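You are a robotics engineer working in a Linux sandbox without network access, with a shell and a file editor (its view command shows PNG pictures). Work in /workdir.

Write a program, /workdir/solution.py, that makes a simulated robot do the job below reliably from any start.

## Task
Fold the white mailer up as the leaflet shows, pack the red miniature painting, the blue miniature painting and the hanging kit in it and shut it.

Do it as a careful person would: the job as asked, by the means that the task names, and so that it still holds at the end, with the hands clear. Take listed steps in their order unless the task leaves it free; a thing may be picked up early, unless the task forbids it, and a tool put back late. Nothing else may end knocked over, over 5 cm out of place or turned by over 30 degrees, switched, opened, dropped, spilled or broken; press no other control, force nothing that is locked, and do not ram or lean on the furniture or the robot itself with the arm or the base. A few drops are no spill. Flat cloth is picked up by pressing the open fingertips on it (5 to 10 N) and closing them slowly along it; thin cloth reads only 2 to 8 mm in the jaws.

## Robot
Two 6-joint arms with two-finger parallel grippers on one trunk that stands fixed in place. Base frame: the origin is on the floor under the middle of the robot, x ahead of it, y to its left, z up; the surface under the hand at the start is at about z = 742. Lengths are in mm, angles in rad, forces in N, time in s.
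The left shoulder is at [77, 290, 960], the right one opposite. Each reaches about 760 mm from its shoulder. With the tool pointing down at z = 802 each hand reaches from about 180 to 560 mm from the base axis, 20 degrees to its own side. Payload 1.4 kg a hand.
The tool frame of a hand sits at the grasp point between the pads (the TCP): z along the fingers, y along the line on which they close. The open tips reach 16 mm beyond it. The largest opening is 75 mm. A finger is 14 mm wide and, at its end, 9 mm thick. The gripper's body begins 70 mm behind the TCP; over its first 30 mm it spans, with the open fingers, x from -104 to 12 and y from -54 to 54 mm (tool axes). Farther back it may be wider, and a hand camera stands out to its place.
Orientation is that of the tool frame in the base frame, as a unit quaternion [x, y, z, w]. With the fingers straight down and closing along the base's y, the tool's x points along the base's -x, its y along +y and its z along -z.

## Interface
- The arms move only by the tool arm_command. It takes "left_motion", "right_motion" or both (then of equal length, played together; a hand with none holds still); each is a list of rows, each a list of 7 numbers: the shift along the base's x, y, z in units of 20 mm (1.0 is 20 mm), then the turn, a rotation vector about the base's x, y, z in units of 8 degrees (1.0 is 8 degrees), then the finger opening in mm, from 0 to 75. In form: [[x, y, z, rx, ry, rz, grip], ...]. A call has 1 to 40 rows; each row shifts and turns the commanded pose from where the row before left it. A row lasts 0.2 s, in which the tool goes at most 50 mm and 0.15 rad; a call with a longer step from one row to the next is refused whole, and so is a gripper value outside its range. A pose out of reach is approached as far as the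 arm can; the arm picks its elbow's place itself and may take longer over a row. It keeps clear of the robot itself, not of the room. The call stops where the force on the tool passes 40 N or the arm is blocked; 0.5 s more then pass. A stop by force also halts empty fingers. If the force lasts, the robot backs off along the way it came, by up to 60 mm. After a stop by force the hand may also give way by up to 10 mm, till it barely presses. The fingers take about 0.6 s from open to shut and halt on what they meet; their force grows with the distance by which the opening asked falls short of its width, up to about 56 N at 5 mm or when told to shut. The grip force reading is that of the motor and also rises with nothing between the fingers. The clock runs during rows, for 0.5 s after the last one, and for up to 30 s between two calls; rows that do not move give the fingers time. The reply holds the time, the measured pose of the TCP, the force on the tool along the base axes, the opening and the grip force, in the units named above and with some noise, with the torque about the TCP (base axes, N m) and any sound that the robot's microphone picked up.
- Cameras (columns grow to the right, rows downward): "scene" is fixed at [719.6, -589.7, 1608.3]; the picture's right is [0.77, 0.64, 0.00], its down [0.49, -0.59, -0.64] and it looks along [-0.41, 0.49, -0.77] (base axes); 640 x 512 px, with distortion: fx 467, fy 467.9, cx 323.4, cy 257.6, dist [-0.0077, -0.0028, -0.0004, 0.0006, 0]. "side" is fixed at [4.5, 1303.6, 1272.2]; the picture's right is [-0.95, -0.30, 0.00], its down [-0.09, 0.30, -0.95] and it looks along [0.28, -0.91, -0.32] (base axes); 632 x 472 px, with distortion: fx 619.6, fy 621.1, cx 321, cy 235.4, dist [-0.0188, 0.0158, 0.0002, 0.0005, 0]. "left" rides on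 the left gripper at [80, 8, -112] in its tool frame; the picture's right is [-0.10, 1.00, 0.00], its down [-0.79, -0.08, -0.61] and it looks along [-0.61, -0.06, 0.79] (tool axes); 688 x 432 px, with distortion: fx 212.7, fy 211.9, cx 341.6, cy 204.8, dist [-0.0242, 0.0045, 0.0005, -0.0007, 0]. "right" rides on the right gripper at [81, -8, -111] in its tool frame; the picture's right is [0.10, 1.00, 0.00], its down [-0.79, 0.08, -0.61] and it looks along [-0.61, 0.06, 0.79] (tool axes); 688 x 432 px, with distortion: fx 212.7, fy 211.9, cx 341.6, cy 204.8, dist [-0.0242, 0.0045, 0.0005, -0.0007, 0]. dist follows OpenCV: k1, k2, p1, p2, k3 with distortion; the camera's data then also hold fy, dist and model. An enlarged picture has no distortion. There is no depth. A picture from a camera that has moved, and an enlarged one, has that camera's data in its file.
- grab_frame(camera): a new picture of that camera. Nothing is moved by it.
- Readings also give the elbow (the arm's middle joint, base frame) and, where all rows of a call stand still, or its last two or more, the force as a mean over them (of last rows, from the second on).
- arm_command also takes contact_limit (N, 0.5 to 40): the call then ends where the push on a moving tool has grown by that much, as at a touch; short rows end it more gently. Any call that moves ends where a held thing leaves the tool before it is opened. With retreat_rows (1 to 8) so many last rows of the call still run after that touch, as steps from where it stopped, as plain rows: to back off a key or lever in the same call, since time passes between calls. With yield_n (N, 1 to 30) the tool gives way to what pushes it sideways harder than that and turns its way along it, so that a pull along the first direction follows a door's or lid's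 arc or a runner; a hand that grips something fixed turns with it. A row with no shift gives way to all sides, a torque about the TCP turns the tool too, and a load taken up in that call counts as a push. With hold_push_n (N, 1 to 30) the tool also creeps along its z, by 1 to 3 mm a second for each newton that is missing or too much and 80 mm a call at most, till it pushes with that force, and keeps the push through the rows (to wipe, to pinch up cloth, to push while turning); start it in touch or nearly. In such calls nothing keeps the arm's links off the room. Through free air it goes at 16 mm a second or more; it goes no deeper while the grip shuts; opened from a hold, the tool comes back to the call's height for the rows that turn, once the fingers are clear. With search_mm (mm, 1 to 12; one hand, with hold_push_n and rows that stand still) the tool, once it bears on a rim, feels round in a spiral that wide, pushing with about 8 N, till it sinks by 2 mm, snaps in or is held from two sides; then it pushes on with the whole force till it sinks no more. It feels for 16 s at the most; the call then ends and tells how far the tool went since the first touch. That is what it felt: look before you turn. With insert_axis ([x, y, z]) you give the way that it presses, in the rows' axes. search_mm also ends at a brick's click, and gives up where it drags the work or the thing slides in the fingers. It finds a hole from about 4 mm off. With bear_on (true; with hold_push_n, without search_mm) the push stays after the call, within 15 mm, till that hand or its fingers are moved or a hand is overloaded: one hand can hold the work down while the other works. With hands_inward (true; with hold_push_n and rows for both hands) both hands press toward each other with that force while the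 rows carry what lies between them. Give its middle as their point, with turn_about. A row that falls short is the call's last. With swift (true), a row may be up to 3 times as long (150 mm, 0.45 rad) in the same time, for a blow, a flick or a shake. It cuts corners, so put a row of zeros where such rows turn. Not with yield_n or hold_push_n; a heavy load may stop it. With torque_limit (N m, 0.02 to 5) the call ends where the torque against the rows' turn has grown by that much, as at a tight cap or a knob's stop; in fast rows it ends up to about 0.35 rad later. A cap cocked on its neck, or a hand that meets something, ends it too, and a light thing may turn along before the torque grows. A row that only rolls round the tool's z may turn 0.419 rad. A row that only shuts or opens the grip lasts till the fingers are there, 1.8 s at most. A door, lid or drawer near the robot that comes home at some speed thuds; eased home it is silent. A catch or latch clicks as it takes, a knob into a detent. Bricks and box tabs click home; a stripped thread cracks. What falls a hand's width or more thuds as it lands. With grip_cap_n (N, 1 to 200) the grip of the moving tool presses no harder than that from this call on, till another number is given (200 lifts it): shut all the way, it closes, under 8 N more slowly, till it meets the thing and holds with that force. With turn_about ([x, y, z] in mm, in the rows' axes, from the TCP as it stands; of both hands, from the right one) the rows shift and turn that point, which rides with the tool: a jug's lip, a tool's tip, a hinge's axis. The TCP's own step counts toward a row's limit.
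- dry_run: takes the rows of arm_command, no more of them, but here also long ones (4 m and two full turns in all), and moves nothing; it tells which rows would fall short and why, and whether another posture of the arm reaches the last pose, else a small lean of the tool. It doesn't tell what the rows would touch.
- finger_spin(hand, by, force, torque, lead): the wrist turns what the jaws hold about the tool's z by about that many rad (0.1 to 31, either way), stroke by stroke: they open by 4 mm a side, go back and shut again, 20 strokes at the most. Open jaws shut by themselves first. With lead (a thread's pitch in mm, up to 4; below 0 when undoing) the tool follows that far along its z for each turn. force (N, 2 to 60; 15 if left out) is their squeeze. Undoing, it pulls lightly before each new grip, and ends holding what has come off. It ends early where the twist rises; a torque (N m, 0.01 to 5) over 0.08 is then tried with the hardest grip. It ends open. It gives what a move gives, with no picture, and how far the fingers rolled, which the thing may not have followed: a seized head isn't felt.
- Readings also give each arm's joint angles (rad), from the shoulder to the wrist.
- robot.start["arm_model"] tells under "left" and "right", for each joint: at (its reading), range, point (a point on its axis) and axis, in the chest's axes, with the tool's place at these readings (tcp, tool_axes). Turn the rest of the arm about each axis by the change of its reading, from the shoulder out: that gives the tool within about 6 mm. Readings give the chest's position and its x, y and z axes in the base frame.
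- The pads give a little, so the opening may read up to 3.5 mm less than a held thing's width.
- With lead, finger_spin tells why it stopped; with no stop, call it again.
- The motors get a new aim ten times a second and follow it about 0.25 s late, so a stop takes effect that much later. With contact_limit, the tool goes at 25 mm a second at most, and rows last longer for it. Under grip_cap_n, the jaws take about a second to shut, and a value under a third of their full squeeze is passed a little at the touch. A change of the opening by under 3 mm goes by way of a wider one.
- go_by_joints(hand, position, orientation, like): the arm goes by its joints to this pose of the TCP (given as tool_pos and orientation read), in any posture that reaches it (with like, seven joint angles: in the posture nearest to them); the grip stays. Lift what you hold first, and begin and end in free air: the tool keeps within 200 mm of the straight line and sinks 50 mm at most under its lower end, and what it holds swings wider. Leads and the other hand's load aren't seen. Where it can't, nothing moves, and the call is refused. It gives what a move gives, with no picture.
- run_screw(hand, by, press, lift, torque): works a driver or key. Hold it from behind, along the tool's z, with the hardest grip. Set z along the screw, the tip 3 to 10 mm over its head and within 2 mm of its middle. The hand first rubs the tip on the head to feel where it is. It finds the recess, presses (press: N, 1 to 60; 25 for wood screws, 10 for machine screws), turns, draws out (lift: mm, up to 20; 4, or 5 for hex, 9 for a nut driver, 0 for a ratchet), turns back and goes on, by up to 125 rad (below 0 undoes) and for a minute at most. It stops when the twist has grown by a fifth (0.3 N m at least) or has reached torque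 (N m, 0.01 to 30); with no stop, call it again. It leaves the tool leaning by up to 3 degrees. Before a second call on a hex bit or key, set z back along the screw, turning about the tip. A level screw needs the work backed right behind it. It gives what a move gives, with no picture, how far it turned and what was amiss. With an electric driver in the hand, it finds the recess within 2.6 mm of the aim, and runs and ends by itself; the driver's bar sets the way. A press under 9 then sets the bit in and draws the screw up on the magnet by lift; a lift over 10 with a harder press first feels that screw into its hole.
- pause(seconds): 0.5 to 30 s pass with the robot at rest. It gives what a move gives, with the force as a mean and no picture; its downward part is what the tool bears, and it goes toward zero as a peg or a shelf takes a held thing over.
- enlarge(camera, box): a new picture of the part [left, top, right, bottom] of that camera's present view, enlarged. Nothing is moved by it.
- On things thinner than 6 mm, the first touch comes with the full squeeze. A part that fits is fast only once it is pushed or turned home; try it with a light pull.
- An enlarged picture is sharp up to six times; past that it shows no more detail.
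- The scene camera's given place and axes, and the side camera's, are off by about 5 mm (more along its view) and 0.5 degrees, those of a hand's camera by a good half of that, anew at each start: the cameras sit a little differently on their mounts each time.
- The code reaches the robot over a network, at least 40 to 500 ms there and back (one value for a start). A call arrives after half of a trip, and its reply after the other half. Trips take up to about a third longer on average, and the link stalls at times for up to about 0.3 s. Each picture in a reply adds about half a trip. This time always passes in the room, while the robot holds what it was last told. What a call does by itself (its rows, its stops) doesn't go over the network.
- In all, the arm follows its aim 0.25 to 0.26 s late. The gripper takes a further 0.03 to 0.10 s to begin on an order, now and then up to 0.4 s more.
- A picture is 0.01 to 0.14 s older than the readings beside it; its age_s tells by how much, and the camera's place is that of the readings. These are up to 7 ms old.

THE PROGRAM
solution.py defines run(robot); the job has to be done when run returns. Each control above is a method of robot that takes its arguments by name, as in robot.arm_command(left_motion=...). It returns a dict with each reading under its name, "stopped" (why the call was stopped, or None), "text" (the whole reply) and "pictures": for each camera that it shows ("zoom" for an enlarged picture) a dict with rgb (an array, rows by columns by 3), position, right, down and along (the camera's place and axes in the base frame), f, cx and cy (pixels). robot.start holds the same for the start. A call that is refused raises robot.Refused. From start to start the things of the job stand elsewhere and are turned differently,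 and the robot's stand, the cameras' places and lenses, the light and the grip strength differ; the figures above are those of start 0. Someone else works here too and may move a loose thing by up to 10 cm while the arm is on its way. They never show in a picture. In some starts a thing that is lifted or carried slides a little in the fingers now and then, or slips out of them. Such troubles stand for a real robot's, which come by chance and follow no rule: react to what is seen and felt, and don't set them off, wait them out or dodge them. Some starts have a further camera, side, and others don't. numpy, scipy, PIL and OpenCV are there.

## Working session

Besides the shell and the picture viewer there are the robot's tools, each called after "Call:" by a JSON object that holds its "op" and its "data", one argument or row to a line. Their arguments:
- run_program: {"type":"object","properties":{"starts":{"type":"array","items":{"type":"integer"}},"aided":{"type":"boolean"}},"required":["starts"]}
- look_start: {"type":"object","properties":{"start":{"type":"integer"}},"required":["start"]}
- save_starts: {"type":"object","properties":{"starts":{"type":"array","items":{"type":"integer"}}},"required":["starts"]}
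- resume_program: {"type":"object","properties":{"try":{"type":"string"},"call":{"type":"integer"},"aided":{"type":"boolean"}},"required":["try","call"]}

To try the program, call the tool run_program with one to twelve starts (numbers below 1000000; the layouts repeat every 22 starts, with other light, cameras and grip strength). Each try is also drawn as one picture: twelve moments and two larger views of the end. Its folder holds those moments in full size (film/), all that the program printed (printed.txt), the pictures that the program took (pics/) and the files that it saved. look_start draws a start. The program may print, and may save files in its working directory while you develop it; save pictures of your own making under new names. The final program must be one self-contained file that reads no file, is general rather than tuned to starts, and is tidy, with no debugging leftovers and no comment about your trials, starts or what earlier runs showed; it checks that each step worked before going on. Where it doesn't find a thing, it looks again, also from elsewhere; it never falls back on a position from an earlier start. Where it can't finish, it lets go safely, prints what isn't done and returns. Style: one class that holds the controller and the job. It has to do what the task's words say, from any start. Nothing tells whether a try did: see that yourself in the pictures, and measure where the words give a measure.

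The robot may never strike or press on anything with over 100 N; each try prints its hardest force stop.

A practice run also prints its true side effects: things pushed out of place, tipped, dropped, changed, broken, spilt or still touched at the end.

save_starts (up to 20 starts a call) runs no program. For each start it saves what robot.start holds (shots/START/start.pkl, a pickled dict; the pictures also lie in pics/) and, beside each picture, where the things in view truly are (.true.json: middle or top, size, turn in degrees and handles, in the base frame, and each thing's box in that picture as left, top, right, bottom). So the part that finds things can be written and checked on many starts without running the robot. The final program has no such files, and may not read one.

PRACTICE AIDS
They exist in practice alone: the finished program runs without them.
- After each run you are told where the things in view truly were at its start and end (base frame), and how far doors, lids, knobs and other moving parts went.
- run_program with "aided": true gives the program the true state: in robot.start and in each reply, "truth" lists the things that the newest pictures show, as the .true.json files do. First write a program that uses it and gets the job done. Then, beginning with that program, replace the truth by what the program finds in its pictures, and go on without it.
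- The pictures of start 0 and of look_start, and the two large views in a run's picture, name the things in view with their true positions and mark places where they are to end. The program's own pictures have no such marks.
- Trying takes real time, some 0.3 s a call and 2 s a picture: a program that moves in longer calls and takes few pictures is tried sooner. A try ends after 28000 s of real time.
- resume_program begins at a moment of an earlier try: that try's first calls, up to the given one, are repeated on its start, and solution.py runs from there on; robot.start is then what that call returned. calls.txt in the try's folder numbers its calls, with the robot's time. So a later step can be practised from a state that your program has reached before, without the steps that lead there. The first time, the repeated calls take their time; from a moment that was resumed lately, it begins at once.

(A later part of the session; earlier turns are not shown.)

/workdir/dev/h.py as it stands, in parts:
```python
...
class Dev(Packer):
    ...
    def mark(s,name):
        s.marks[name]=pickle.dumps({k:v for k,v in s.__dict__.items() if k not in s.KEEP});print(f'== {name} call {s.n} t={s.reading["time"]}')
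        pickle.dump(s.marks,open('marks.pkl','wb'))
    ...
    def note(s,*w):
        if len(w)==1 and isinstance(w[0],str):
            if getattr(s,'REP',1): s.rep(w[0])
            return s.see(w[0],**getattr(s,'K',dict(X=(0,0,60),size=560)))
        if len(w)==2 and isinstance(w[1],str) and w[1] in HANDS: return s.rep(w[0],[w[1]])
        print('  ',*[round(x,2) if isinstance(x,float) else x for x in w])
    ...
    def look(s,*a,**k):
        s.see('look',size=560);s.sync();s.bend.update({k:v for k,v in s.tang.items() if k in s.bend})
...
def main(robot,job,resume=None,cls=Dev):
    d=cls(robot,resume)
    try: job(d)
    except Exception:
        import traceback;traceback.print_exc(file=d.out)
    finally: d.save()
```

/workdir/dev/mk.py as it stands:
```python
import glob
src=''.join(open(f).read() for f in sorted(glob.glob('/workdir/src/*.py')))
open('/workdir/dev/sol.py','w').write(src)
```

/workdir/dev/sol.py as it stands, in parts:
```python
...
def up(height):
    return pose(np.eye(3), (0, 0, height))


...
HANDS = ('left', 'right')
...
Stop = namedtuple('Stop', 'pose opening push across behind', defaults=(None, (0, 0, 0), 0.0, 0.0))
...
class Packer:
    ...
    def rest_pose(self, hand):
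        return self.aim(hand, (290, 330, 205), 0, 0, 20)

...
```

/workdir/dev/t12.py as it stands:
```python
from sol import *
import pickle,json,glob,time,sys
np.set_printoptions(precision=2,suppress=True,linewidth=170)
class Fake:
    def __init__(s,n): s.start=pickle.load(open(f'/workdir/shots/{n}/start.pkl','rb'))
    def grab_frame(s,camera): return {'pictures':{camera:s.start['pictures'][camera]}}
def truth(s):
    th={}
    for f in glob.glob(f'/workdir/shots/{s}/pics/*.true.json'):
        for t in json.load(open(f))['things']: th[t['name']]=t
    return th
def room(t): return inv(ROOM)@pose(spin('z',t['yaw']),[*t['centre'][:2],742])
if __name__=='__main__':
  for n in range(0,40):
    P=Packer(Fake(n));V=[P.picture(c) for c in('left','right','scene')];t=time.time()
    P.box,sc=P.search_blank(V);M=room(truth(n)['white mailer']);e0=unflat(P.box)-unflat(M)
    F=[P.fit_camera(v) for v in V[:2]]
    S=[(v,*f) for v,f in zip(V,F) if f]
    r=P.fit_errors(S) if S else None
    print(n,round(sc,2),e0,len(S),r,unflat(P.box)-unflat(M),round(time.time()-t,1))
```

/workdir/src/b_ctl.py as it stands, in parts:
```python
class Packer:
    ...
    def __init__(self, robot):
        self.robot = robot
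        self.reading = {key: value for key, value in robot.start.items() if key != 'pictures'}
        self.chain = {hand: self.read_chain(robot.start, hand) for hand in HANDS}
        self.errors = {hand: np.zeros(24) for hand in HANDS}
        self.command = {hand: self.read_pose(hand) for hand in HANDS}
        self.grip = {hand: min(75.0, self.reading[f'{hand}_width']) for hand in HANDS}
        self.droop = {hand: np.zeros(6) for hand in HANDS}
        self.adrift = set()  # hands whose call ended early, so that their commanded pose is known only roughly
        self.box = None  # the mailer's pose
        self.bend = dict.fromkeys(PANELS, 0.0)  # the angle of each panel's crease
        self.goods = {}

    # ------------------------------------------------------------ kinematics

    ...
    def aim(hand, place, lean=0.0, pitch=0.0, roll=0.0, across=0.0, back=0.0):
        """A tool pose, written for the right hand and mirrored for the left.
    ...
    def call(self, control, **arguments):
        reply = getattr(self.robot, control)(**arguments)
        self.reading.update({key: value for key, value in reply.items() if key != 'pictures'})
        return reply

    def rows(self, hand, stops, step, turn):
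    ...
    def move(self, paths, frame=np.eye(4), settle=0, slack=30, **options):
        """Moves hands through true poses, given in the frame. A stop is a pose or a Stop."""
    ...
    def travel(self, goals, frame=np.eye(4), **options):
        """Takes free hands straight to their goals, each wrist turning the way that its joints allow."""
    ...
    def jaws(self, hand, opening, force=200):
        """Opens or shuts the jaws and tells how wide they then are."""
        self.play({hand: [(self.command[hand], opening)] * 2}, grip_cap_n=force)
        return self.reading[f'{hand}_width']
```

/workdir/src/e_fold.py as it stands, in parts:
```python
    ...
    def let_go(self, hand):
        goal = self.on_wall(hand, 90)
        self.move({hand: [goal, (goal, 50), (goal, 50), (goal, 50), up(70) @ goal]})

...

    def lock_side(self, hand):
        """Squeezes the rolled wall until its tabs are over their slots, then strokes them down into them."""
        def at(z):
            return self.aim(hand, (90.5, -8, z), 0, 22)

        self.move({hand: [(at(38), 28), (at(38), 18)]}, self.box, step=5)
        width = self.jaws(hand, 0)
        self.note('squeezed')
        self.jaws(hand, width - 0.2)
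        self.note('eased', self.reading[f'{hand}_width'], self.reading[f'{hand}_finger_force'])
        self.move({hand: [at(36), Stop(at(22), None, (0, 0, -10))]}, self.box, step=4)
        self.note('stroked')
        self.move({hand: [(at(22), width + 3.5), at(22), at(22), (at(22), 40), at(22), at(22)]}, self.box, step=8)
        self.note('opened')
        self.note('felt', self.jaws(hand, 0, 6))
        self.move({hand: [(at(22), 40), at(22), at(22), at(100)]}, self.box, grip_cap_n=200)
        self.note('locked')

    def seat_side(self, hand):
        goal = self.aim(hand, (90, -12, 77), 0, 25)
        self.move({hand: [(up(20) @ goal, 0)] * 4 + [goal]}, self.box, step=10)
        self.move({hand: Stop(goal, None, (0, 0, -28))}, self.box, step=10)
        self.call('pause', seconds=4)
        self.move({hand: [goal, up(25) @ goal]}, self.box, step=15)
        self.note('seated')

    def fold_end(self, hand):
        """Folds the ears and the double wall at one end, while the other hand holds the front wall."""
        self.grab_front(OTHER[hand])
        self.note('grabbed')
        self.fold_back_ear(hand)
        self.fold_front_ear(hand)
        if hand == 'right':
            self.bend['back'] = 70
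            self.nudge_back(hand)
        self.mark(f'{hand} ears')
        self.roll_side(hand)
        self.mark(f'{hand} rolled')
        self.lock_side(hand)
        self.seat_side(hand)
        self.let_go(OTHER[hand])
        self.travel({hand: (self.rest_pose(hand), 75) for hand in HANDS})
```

Call:
{"op": "resume_program", "data": {
  "try": "073_start16",
  "call": 262,
  "aided": true
}}

```text
start 16: the program ran to its end; ended at 558 s after 15 calls; force stops 0; side effects: art mailer front is still touched; picture: runs/074_start16/film.png
truly, at the start (base frame, mm): white mailer middle [402.0, -49.0, 743.0], turned -135.0 degrees; red miniature painting middle [449.0, 318.0, 750.0], turned -33.0 degrees; white mailer inside top [405.0, -52.0, 745.0], turned -135.0 degrees; blue miniature painting middle [315.0, 251.0, 750.0], turned 2.0 degrees; hanging kit middle [384.0, -348.0, 750.0], turned 81.0 degrees; white mailer right outer wall middle [310.0, -140.0, 743.0], turned to -0.0 degrees (shut 90.0, open 0.0); white mailer right wall top middle [281.0, -168.0, 743.0], turned to 0.0 degrees (shut 90.0, open 0.0); white mailer right front ear middle [256.0, -64.0, 743.0], turned to -0.0 degrees (shut 90.0, open 0.0); white mailer right inner wall middle [253.0, -195.0, 743.0], turned to 0.0 degrees (shut 90.0, open 0.0); white mailer right back ear middle [384.0, -195.0, 743.0], turned to 0.0 degrees (shut 90.0, open 0.0); white mailer left front ear middle [420.0, 97.0, 743.0], turned to -0.0 degrees (shut 90.0, open 0.0); white mailer front wall middle [337.0, 17.0, 743.0], turned to 0.0 degrees (shut 90.0, open 0.0); white mailer back wall middle [468.0, -115.0, 743.0], turned to -0.0 degrees (shut 90.0, open 0.0); white mailer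 left wall top middle [523.0, 70.0, 743.0], turned to 0.0 degrees (shut 90.0, open 0.0); white mailer right lid wing middle [453.0, -256.0, 743.0], turned to 0.0 degrees (shut 90.0, open 0.0); white mailer left outer wall middle [495.0, 42.0, 743.0], turned to -0.0 degrees (shut 90.0, open 0.0)
truly, at the end (base frame, mm): white mailer middle [407.0, -25.0, 743.0], turned -92.0 degrees; red miniature painting middle [360.0, 397.0, 750.0], turned -20.0 degrees; white mailer inside top [411.0, -25.0, 745.0], turned -92.0 degrees; blue miniature painting middle [478.0, 397.0, 750.0], turned -20.0 degrees; hanging kit middle [351.0, -540.0, 750.0], turned 19.0 degrees; white mailer right wall top middle [405.0, -115.0, 816.0], turned to 94.9 degrees (shut 90.0, open 0.0); white mailer left front ear middle [352.0, 91.0, 779.0], turned to -5.8 degrees (shut 90.0, open 0.0); white mailer front wall middle [351.0, -24.0, 780.0], turned to 90.3 degrees (shut 90.0, open 0.0); white mailer right inner wall middle [405.0, -112.0, 780.0], turned to 85.4 degrees (shut 90.0, open 0.0); white mailer right outer wall middle [405.0, -119.0, 780.0], turned to 89.7 degrees (shut 90.0, open 0.0); white mailer right front ear middle [374.0, -114.0, 778.0], turned to 89.5 degrees (shut 90.0, open 0.0); white mailer right lid wing middle [469.0, -136.0, 871.0], turned to 1.3 degrees (shut 90.0, open 0.0); white mailer right back ear middle [439.0, -116.0, 780.0], turned to 89.5 degrees (shut 90.0, open 0.0); white mailer left outer wall middle [411.0, 105.0, 744.0], turned to 0.3 degrees (shut 90.0, open 0.0); white mailer lid middle [472.0, -27.0, 871.0], turned to 0.7 degrees (shut 90.0, open 0.0); white mailer back wall middle [466.0, -27.0, 780.0], turned to 86.0 degrees (shut 90.0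, open 0.0)
truly, parts that move: white mailer right outer wall turns from 90 (shut) to 0 (open) degrees: -0 at the start, -0 to 90 on the way, 89.7 at the end; white mailer right wall top turns from 90 (shut) to 0 (open) degrees: 0 at the start, 0 to 94.9 on the way, 94.9 at the end; white mailer right front ear turns from 90 (shut) to 0 (open) degrees: -0 at the start, -0 to 89.6 on the way, 89.5 at the end; white mailer right inner wall turns from 90 (shut) to 0 (open) degrees: 0 at the start, 0 to 111.4 on the way, 85.4 at the end; white mailer right back ear turns from 90 (shut) to 0 (open) degrees: 0 at the start, 0 to 89.8 on the way, 89.5 at the end; white mailer left front ear turns from 90 (shut) to 0 (open) degrees: -0 at the start, -5.8 to -0 on the way, -5.8 at the end; white mailer front wall turns from 90 (shut) to 0 (open) degrees: 0 at the start, 0 to 90.4 on the way, 90.3 at the end; white mailer back wall turns from 90 (shut) to 0 (open) degrees: -0 at the start, -0 to 86.1 on the way, 86 at the end
```

```bash
cd /workdir; ./w r all 4 400 | cut -c1-150 | head -30
```

```text
/workdir/runs/074_start16
resumed locked 262 [np.float64(0.3), np.float64(0.8)]
[527] p12 r:[ 87.7 -14. 76.9] l-0 p23 F[-0.8 0.1 12.2] w0.0
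 #0 p12 ro=90 rt=80 rfe=90 ri=99 rbe=90 lfe=-6 F=90 B=86 rw=1 | dM [-0. 1. -1.] 
[529] p22 r:[ 88.8 -15.8 74.1] l-0 p22 F[-0.1 -0.2 18.1] w0.0
 #1 p22 ro=90 rt=94 rfe=90 ri=87 rbe=90 lfe=-6 F=90 B=86 rw=1 | dM [-0. 1. -1.] 
[531] p32 r:[ 90.9 -20. 68.3] l-1 p21 F[-2.1 3. 24.9] w0.0
 #2 p32 ro=90 rt=95 rfe=90 ri=86 rbe=90 lfe=-6 F=90 B=86 rw=1 | dM [-0. 0. -1.] 
[538] 5s r:[ 90.9 -20.1 68.2] l-1 p21 F[-2.2 2.9 25.4] w0.0
 #3 5s ro=90 rt=95 rfe=90 ri=86 rbe=90 lfe=-6 F=90 B=86 rw=1 | dM [-0. 0. -1.] 
[554] 20s r:[ 91. -20.1 68.2] l-1 p21 F[-1.5 1.4 26.2] w0.0
 #4 20s ro=90 rt=95 rfe=90 ri=85 rbe=90 lfe=-6 F=90 B=86 rw=1 | dM [-0. 0. -1.] 
[557] off r:[ 89. -11.4 103.9] l-0 p23 F[ 0.9 -1.1 -3.1] w0.0
 #5 off ro=90 rt=95 rfe=90 ri=85 rbe=90 lfe=-6 F=90 B=86 rw=1 | dM [-0. 0. -1.] 
== seated call 277 t=557.4
6.66 times; it has an f, cx and cy of its own
```

```bash
cd /workdir; python3 - <<'E'
import re
p='src/e_fold.py';s=open(p).read()
a=s.index('    def lock_side');b=s.index('    def fold_end')
s=s[:a]+'''    def lock_side(self, hand):
        """Squeezes the rolled wall until its tabs are over their slots, then strokes them down till they click."""
        def at(z):
            return self.aim(hand, (90.5, -12, z), 0, 23)

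        clicks = self.clicks
        self.move({hand: (at(38), 38)}, self.box, step=6)
        for force in (10, 13, 10, 15):
            self.move({hand: [(at(17), 34)]}, self.box, step=6)
            width = self.jaws(hand, 0)
            self.note('squeezed')
            self.jaws(hand, width + 5)
            for height in (17, 30):
                if width < 12 and self.clicks == clicks:
                    self.move({hand: [(at(height), width + 7)]}, self.box, step=6)
                    self.jaws(hand, 0, force)
                    self.move({hand: [Stop(at(height - 3), None, (0, 0, -2.2 * force))] * 3}, self.box, step=5)
                    self.note('stroked')
                    self.move({hand: [at(15), (at(15), width + 7), at(15), at(15)]}, self.box, step=8)
            if self.clicks > clicks:
                break
        self.move({hand: [(at(17), 40), at(17), at(17), at(100)]}, self.box, grip_cap_n=200)
        return self.clicks > clicks

    def seat_side(self, hand):
        goal = self.aim(hand, (87, -12, 78), 0, 23)
        self.move({hand: [(up(20) @ goal, 0)] * 4 + [goal]}, self.box, step=10)
        self.move({hand: [Stop(goal, None, (0, 0, -26))] * 5}, self.box, step=10)
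        self.move({hand: [goal, up(25) @ goal]}, self.box, step=15)
        self.note('seated')

'''+s[b:]
s=s.replace("        self.lock_side(hand)\n","        self.note('locked', self.lock_side(hand))\n")
open(p,'w').write(s)
p='src/b_ctl.py';s=open(p).read()
s=s.replace("        self.goods = {}\n","        self.goods = {}\n        self.clicks = 0\n")
s=s.replace("if key != 'pictures'})\n        return reply","if key != 'pictures'})\n        self.clicks += reply['text'].count('click')\n        return reply")
open(p,'w').write(s)
p='dev/h.py';s=open(p).read()
s=s.replace("    KEEP=(","    clicks=0\n    KEEP=(")
open(p,'w').write(s)
E
cat > solution.py <<'E'
import sys; sys.path.insert(0,'/workdir/dev')
from h import *
def run(robot): main(robot,job,('070_start16','right rolled'))
def job(d):
    d.K=dict(X=(60,0,60),size=380);d.cams=['scene'];hand='right';d.REP=0
    d.note('locked',d.lock_side(hand));d.seat_side(hand);d.let_go('left')
    d.travel({hand: (d.rest_pose(hand), 75) for hand in HANDS})
    d.look();d.mark('right end')
    d.K=dict(X=(-60,0,60),size=380)
    d.fold_end('left');d.look();d.mark('left end')
E
cd dev; python3 mk.py; python3 dry.py 2>&1| tail -5
```

```text
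  DRY ['fold_end:989', 'fold_back_ear:891', 'travel:372'] {'left leaflet': (-14, '8/8')}
  DRY ['job:10', 'fold_end:989', 'fold_back_ear:892'] {'left leaflet': (-19, '4/4')}
  DRY ['job:10', 'fold_end:989', 'fold_back_ear:892'] {'left leaflet': (-20, '1/1')}
  DRY ['job:10', 'fold_end:989', 'fold_back_ear:893'] {'left leaflet': (-14, '1/23')}
dry ok, seconds 339
```

Call:
{"op": "resume_program", "data": {
  "try": "070_start16",
  "call": 236,
  "aided": true
}}

```text
start 16: the program ran to its end; ended at 649 s after 84 calls; force stops 0; side effects: none; picture: runs/075_start16/film.png
truly, at the start (base frame, mm): white mailer middle [402.0, -49.0, 743.0], turned -135.0 degrees; red miniature painting middle [449.0, 318.0, 750.0], turned -33.0 degrees; white mailer inside top [405.0, -52.0, 745.0], turned -135.0 degrees; blue miniature painting middle [315.0, 251.0, 750.0], turned 2.0 degrees; hanging kit middle [384.0, -348.0, 750.0], turned 81.0 degrees; white mailer right outer wall middle [310.0, -140.0, 743.0], turned to -0.0 degrees (shut 90.0, open 0.0); white mailer right wall top middle [281.0, -168.0, 743.0], turned to 0.0 degrees (shut 90.0, open 0.0); white mailer right front ear middle [256.0, -64.0, 743.0], turned to -0.0 degrees (shut 90.0, open 0.0); white mailer right inner wall middle [253.0, -195.0, 743.0], turned to 0.0 degrees (shut 90.0, open 0.0); white mailer right back ear middle [384.0, -195.0, 743.0], turned to 0.0 degrees (shut 90.0, open 0.0); white mailer left front ear middle [420.0, 97.0, 743.0], turned to -0.0 degrees (shut 90.0, open 0.0); white mailer front wall middle [337.0, 17.0, 743.0], turned to 0.0 degrees (shut 90.0, open 0.0); white mailer back wall middle [468.0, -115.0, 743.0], turned to -0.0 degrees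 (shut 90.0, open 0.0); white mailer left wall top middle [523.0, 70.0, 743.0], turned to 0.0 degrees (shut 90.0, open 0.0); white mailer right lid wing middle [453.0, -256.0, 743.0], turned to 0.0 degrees (shut 90.0, open 0.0); white mailer left outer wall middle [495.0, 42.0, 743.0], turned to -0.0 degrees (shut 90.0, open 0.0)
truly, at the end (base frame, mm): white mailer middle [407.0, -24.0, 743.0], turned -92.0 degrees; red miniature painting middle [360.0, 397.0, 750.0], turned -20.0 degrees; white mailer inside top [411.0, -24.0, 745.0], turned -92.0 degrees; blue miniature painting middle [478.0, 397.0, 750.0], turned -20.0 degrees; hanging kit middle [351.0, -540.0, 750.0], turned 19.0 degrees; white mailer right lid wing middle [472.0, -135.0, 870.0], turned to 1.2 degrees (shut 90.0, open 0.0); white mailer right wall top middle [405.0, -114.0, 816.0], turned to 91.7 degrees (shut 90.0, open 0.0); white mailer right outer wall middle [405.0, -117.0, 780.0], turned to 89.6 degrees (shut 90.0, open 0.0); white mailer left lid wing middle [478.0, 84.0, 870.0], turned to 0.3 degrees (shut 90.0, open 0.0); white mailer right inner wall middle [405.0, -110.0, 780.0], turned to 87.8 degrees (shut 90.0, open 0.0); white mailer left wall top middle [410.0, 67.0, 816.0], turned to 91.4 degrees (shut 90.0, open 0.0); white mailer right back ear middle [439.0, -115.0, 781.0], turned to 89.5 degrees (shut 90.0, open 0.0); white mailer left front ear middle [378.0, 67.0, 779.0], turned to 89.5 degrees (shut 90.0, open 0.0); white mailer left outer wall middle [410.0, 70.0, 780.0], turned to 89.6 degrees (shut 90.0, open 0.0); white mailer left inner wall middle [410.0, 63.0, 780.0], turned to 88.1 degrees (shut 90.0, open 0.0); white mailer tuck flap middle [483.0, -26.0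, 958.0], turned to 0.2 degrees (shut 90.0, open 0.0)
truly, parts that move: white mailer right outer wall turns from 90 (shut) to 0 (open) degrees: -0 at the start, -0 to 90 on the way, 89.6 at the end; white mailer right wall top turns from 90 (shut) to 0 (open) degrees: 0 at the start, 0 to 97.7 on the way, 91.7 at the end; white mailer right front ear turns from 90 (shut) to 0 (open) degrees: -0 at the start, -0 to 89.6 on the way, 89.5 at the end; white mailer right inner wall turns from 90 (shut) to 0 (open) degrees: 0 at the start, 0 to 111.2 on the way, 87.8 at the end; white mailer right back ear turns from 90 (shut) to 0 (open) degrees: 0 at the start, 0 to 89.6 on the way, 89.5 at the end; white mailer left front ear turns from 90 (shut) to 0 (open) degrees: -0 at the start, -5.8 to 172 on the way, 89.5 at the end; white mailer front wall turns from 90 (shut) to 0 (open) degrees: 0 at the start, 0 to 90.5 on the way, 90 at the end; white mailer back wall turns from 90 (shut) to 0 (open) degrees: -0 at the start, -0 to 86.9 on the way, 84.3 at the end
```

```bash
cd /workdir; ./w n all 6 280
```

```text
/workdir/runs/075_start16
resumed right rolled 236 [np.float64(1.1), np.float64(1.8)]
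 #0 squeezed ro=90 rt=69 rfe=90 ri=111 rbe=90 lfe=-6 F=90 B=86 rw=1 lbe=-14 | dM [-2. 1. -0.] 
 !! 244 None ['heard: click, click']
 #1 stroked ro=90 rt=81 rfe=90 ri=100 rbe=90 lfe=-6 F=90 B=86 rw=1 lbe=-14 | dM [-1. 1. -0.] 
 locked True
 #2 seated ro=90 rt=92 rfe=90 ri=88 rbe=90 lfe=-6 F=90 B=86 rw=1 | dM [-1. 1. -0.] 
 #3 look ro=90 rt=92 rfe=90 ri=88 rbe=90 lfe=-6 lt=1 rw=1 | dM [-1. 1. -0.] 
== right end call 254 t=522.2
 #4 grabbed ro=90 rt=92 rfe=90 ri=88 rbe=90 lfe=-6 F=90 B=86 rw=1 | dM [ 0. 0. -1.] 
 #5 back ear over ro=90 rt=92 rfe=90 ri=88 rbe=90 lfe=-6 F=90 B=84 lbe=172 | dM [ 1.9 4. -2. ] 
 #6 back ear set ro=90 rt=92 rfe=90 ri=88 rbe=90 lfe=-6 F=90 lt=1 lbe=100 | dM [ 1.9 3. -2. ] 
 #7 front ear over ro=90 rt=92 rfe=90 ri=88 rbe=90 lfe=172 F=90 B=84 lt=1 lbe=100 | dM [ 1.9 4. -2. ] 
 #8 front ear set ro=90 rt=92 rfe=90 ri=88 rbe=90 F=90 B=84 lt=1 rw=1 | dM [ 0.9 3. -1. ] 
== left ears call 276 t=569.4
 #9 down ro=90 rt=92 rfe=90 ri=88 rbe=90 lfe=96 F=90 B=84 lt=6 lo=12 li=6 | dM [ 0. -1. -1.] 
 #10 up ro=90 rt=92 rfe=90 ri=88 lfe=96 F=90 lt=5 lo=90 li=4 lbe=100 | dM [ 0. -1. -1.] 
 #11 side 15 ro=90 rt=92 rfe=90 ri=88 lfe=96 F=90 lt=17 lo=90 li=12 lbe=100 | dM [ 0. -1. -1.] 
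 #12 side 32 ro=90 rt=92 rfe=90 ri=88 lfe=96 F=90 lt=43 lo=90 li=12 lbe=100 | dM [ 0. -1. -1.] 
 #13 side 55 ro=90 rt=92 rfe=90 ri=88 lfe=96 F=90 lt=60 lo=90 li=12 lbe=100 | dM [ 0. -1. -1.] 
 #14 side 80 ro=90 rt=92 rfe=90 ri=88 lfe=96 F=90 lt=84 lo=90 li=9 lbe=100 | dM [ 0. -1. -1.] 
 #15 side 110 ro=90 rt=92 rfe=90 ri=88 rbe=90 lfe=90 F=90 lt=93 lo=89 li=58 lbe=90 | dM [ 0. -1. -1.] 
 #16 side 135 ro=90 rt=92 rfe=90 ri=88 rbe=90 lfe=90 F=90 lt=93 lo=89 li=71 lbe=90 | dM [ 0. -1. -1.] 
 #17 side 157 ro=90 rt=92 rfe=90 ri=88 rbe=90 lfe=90 F=90 lt=92 lo=89 li=72 lbe=90 | dM [-3. -2.1 -0. ] 
== left rolled call 297 t=596.4
 #18 squeezed ro=90 rt=92 rfe=90 ri=88 rbe=90 lfe=90 F=90 lt=68 lo=90 li=112 lbe=90 | dM [ 0. 0. -1.] 
 #19 stroked ro=90 rt=92 rfe=90 ri=88 rbe=90 lfe=90 F=90 lt=73 lo=90 li=107 lbe=90 | dM [ 0. -1. -1.] 
 !! 310 None ['heard: click, click']
 #20 stroked ro=90 rt=92 rfe=90 ri=88 rbe=90 lfe=90 F=90 lt=80 lo=90 li=100 lbe=90 | dM [ 0. -1. -1.] 
 locked True
 #21 seated ro=90 rt=92 rfe=90 ri=88 lfe=90 F=90 lt=91 lo=90 li=88 lbe=90 | dM [ 0. -1. -1.] 
 #22 look ro=90 rt=92 rfe=90 ri=88 rbe=90 lfe=90 lt=91 rw=1 lo=90 li=88 | dM [ 0. -1. -1.] 
== left end call 320 t=648.5
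```

View /workdir/runs/075_start16/film.png

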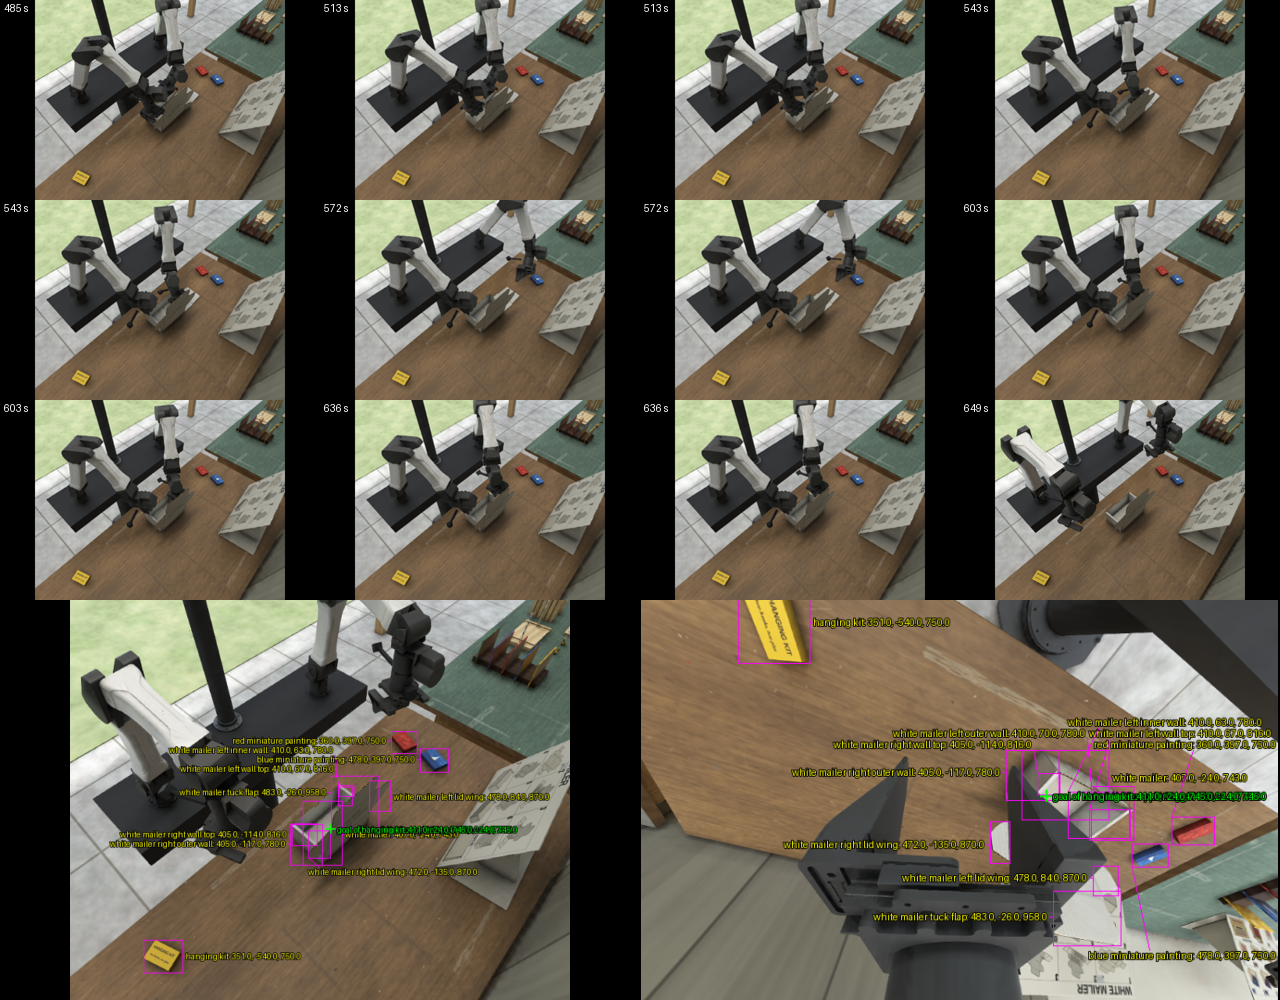

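```bash
cd /workdir; cat dev/pl.py; cat dev/t26.py; cat dev/view.py; cat dev/dp.py
```

```text
from t12 import *
from h import sh
P=Packer(Fake(0));aim=P.aim
def pdist(F,o,X):
    Y=(X-F[:3,3])@F[:3,:3];o=np.array(o,float);e=np.roll(o,-1,0)-o
    d=Y[:,None,:2]-o[None];t=np.clip((d*e).sum(2)/(e*e).sum(1),0,1)
    dd=np.linalg.norm(d-t[...,None]*e,axis=2).min(1)
    a=o[None];b=np.roll(o,-1,0)[None];y=Y[:,None,1];x=Y[:,None,0]
    cr=((a[...,1]>y)!=(b[...,1]>y))&(x<a[...,0]+(y-a[...,1])*(b[...,0]-a[...,0])/(b[...,1]-a[...,1]+1e-9))
    ins=cr.sum(1)%2==1
    return np.hypot(np.where(ins,0,dd),Y[:,2])-1.4
LONG={sh(k):k for k in PANELS}
def bends(a):
    b=dict.fromkeys(PANELS,0.)
    for k,v in a.items():
        for kk in ([k] if k in LONG else ['l'+k,'r'+k]): b[LONG[kk]]=v
    return b
CY=385
def check(h,G,w,ang={},other=None,skip=(),M=None):
    M=flat(0,CY) if M is None else M;H=P.hull(h,M@G,w)
    if H is None:return {'ik':-1}
    q=P.inverse(h,M@G)[0];rg=P.chain[h]['range']
    F=P.panel_poses(bends(ang));out={'slab':P.trunk_gap(H)-18,'lim':np.degrees(np.minimum(q-rg[:,0],rg[:,1]-q).min()-.06)*3}
    H['fingers']=(carry(M@G,P.finger_points(w,4)),0)
    out['table']=min(p[:,2].min()-r for k,(p,r) in H.items() if k!='fingers')
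    z=H['fingers'][0][:,2].min()
    if z<-2: out['tipz']=z
    for k in PANELS:
        if sh(k) in skip or abs(F[k][2,2]-1)<1e-6:continue
        d,j=min((pdist(M@F[k],PANELS[k][3],p).min()-r,j) for j,(p,r) in H.items());out[sh(k)+'/'+j[:3]]=d
    if other is not None:
        O=P.hull(OTHER[h],M@other[0],other[1]);out['oth']=-99 if O is None else P.gap(H,O)-15
    return out
def brief(c,lim=12): return ' '.join(f'{k}:{v:.0f}' for k,v in c.items() if v<lim) or 'ok'
def scan(f,a,b,ok=10):
    print('     '+''.join(f'{j:>10}' for j in b))
    for i in a:
        row=''
        for j in b:
            c=f(i,j);k=min(c,key=c.get);row+=f"{'.' if k=='ik' else 'ok' if c[k]>ok else k[:7]+str(round(c[k])):>10}"
        print(f'{i:>5}'+row)
from pl import *
# back ear stances against a pinch holder
angles = (-14, 10, 30, 60, 90, 120, 145, 160)
heights = (12, 14, 20, 26, 26, 22, 20, 20)
st=((54, 0, 5), (51, 12, 0), (48, 27, -15), (35, 37, -20), (20, 43, -5), (8, 41, 0),(2, 44, 0), (0, 45, 0))
P.box=flat(0,395);P.bend=bends(dict(F=89,B=82))
def grip(hand,x,z,lean): return pose(spin('x', 1), (0, -56.5, 1.4))@aim(hand,(x,0,z),lean,0,90)
for hand in HANDS:
  for x,z,lean in ((55,45,35),(48,45,35),(50,55,45),(70,45,50),(45,50,42)):
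    g=grip(OTHER[hand],x,z,lean);o=[]
    O=P.hull(OTHER[hand],P.box@g,3)
    for a,h,s in zip(angles,heights,st):
        G=P.on_panel(hand,'right back ear',{'right back ear':a},131,56.5+h,0,0,*s).pose
        o.append(round(P.gap(P.hull(hand,P.box@G,0),O)))
    k=OTHER[hand][0]
    print(hand,x,z,lean,o,brief(check(OTHER[hand],g,3,{'F':89,'B':89,k+'o':90,k+'t':90,k+'i':90,k+'fe':90,k+'be':90},M=P.box,skip=('F',))),'|',brief(check(OTHER[hand],g,40,{'F':89,'B':89,k+'o':90,k+'t':90,k+'i':90,k+'fe':90,k+'be':90},M=P.box,skip=('F',))))
import sys; sys.path.insert(0,'/workdir/dev')
from lib import *
def load(run):
    import glob
    return pickle.load(open(glob.glob(f'/workdir/runs/{run}/data.pkl' if '_' in str(run) else f'/workdir/runs/{int(run):03d}_*/data.pkl')[0],'rb'))
def sheet(ims,cols=3,w=None,name='/tmp/v.png',labels=None):
    w=w or min(640,1920//cols);h=int(w*max(i.shape[0]/i.shape[1] for i in ims))
    rows=-(-len(ims)//cols);S=np.zeros((rows*h,cols*w,3),np.uint8)
    for k,im in enumerate(ims):
        im=cv2.resize(np.ascontiguousarray(im),(w,min(h,int(w*im.shape[0]/im.shape[1]))),interpolation=cv2.INTER_AREA)
        cv2.putText(im,str(labels[k] if labels else k),(4,16),0,0.55,(255,255,0),2)
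        S[k//cols*h:k//cols*h+im.shape[0],k%cols*w:k%cols*w+w]=im
    cv2.imwrite(name,S[...,::-1])
if __name__=='__main__':
    D=load(sys.argv[1]);P=D['pics']
    idx=list(range(len(P)))
    if len(sys.argv)>2 and sys.argv[2]!='all':
        a=sys.argv[2]
        idx=eval('idx['+a+']') if ':' in a else ([int(x) for x in a.split(',')] if a[0] in '-0123456789' else [i for i in idx if a in P[i]['tag'] or a==P[i].get('cam',P[i].get('camera'))])
    idx=[i for i in idx if i<len(P)]
    cols=int(sys.argv[3]) if len(sys.argv)>3 else 3
    sheet([P[i]['rgb'] for i in idx],cols,int(sys.argv[4]) if len(sys.argv)>4 else None,labels=[f"{i} {P[i]['tag']}" for i in idx])
from pl import *
import pl
from scipy.ndimage import maximum_filter
def dp(steps,axes,f,cap=22,size=3):
    """f(step,params)->dict of clearances; best path on a grid"""
    shape=[len(a) for a in axes];C=[];W=[]
    for s in steps:
        c=np.zeros(shape);w={}
        for idx in np.ndindex(*shape):
            r=f(s,[a[i] for a,i in zip(axes,idx)]);c[idx]=-99 if 'ik' in r else min(r.values());w[idx]=r
        C.append(c);W.append(w)
    cost=[np.exp(-np.clip(c,-30,cap)/4) for c in C];acc=[cost[0]]
    for c in cost[1:]: acc.append(c-maximum_filter(-acc[-1],size,mode='nearest'))
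    idx=np.unravel_index(acc[-1].argmin(),shape);path=[idx]
    for a in acc[-2::-1]:
        k=size//2;cand=[j for j in itertools.product(*[range(max(0,i-k),min(n,i+k+1)) for i,n in zip(idx,shape)])]
        idx=min(cand,key=lambda j:a[j]+1e-4*np.abs(np.subtract(j,idx)).sum());path.append(idx)
    for s,idx,w in zip(steps,path[::-1],W): print(s,[a[i] for a,i in zip(axes,idx)],brief(w[idx],cap))
def lead(G,name,bend,M):
    """how much farther from the panel the upper finger is than the tip"""
    X=carry(G,P.finger_points(0,5));X=X[carry(inv(G),X)[:,2]<-10]
    return pdist(P.panel_poses(bend)[name],PANELS[name][3],X).min()
```

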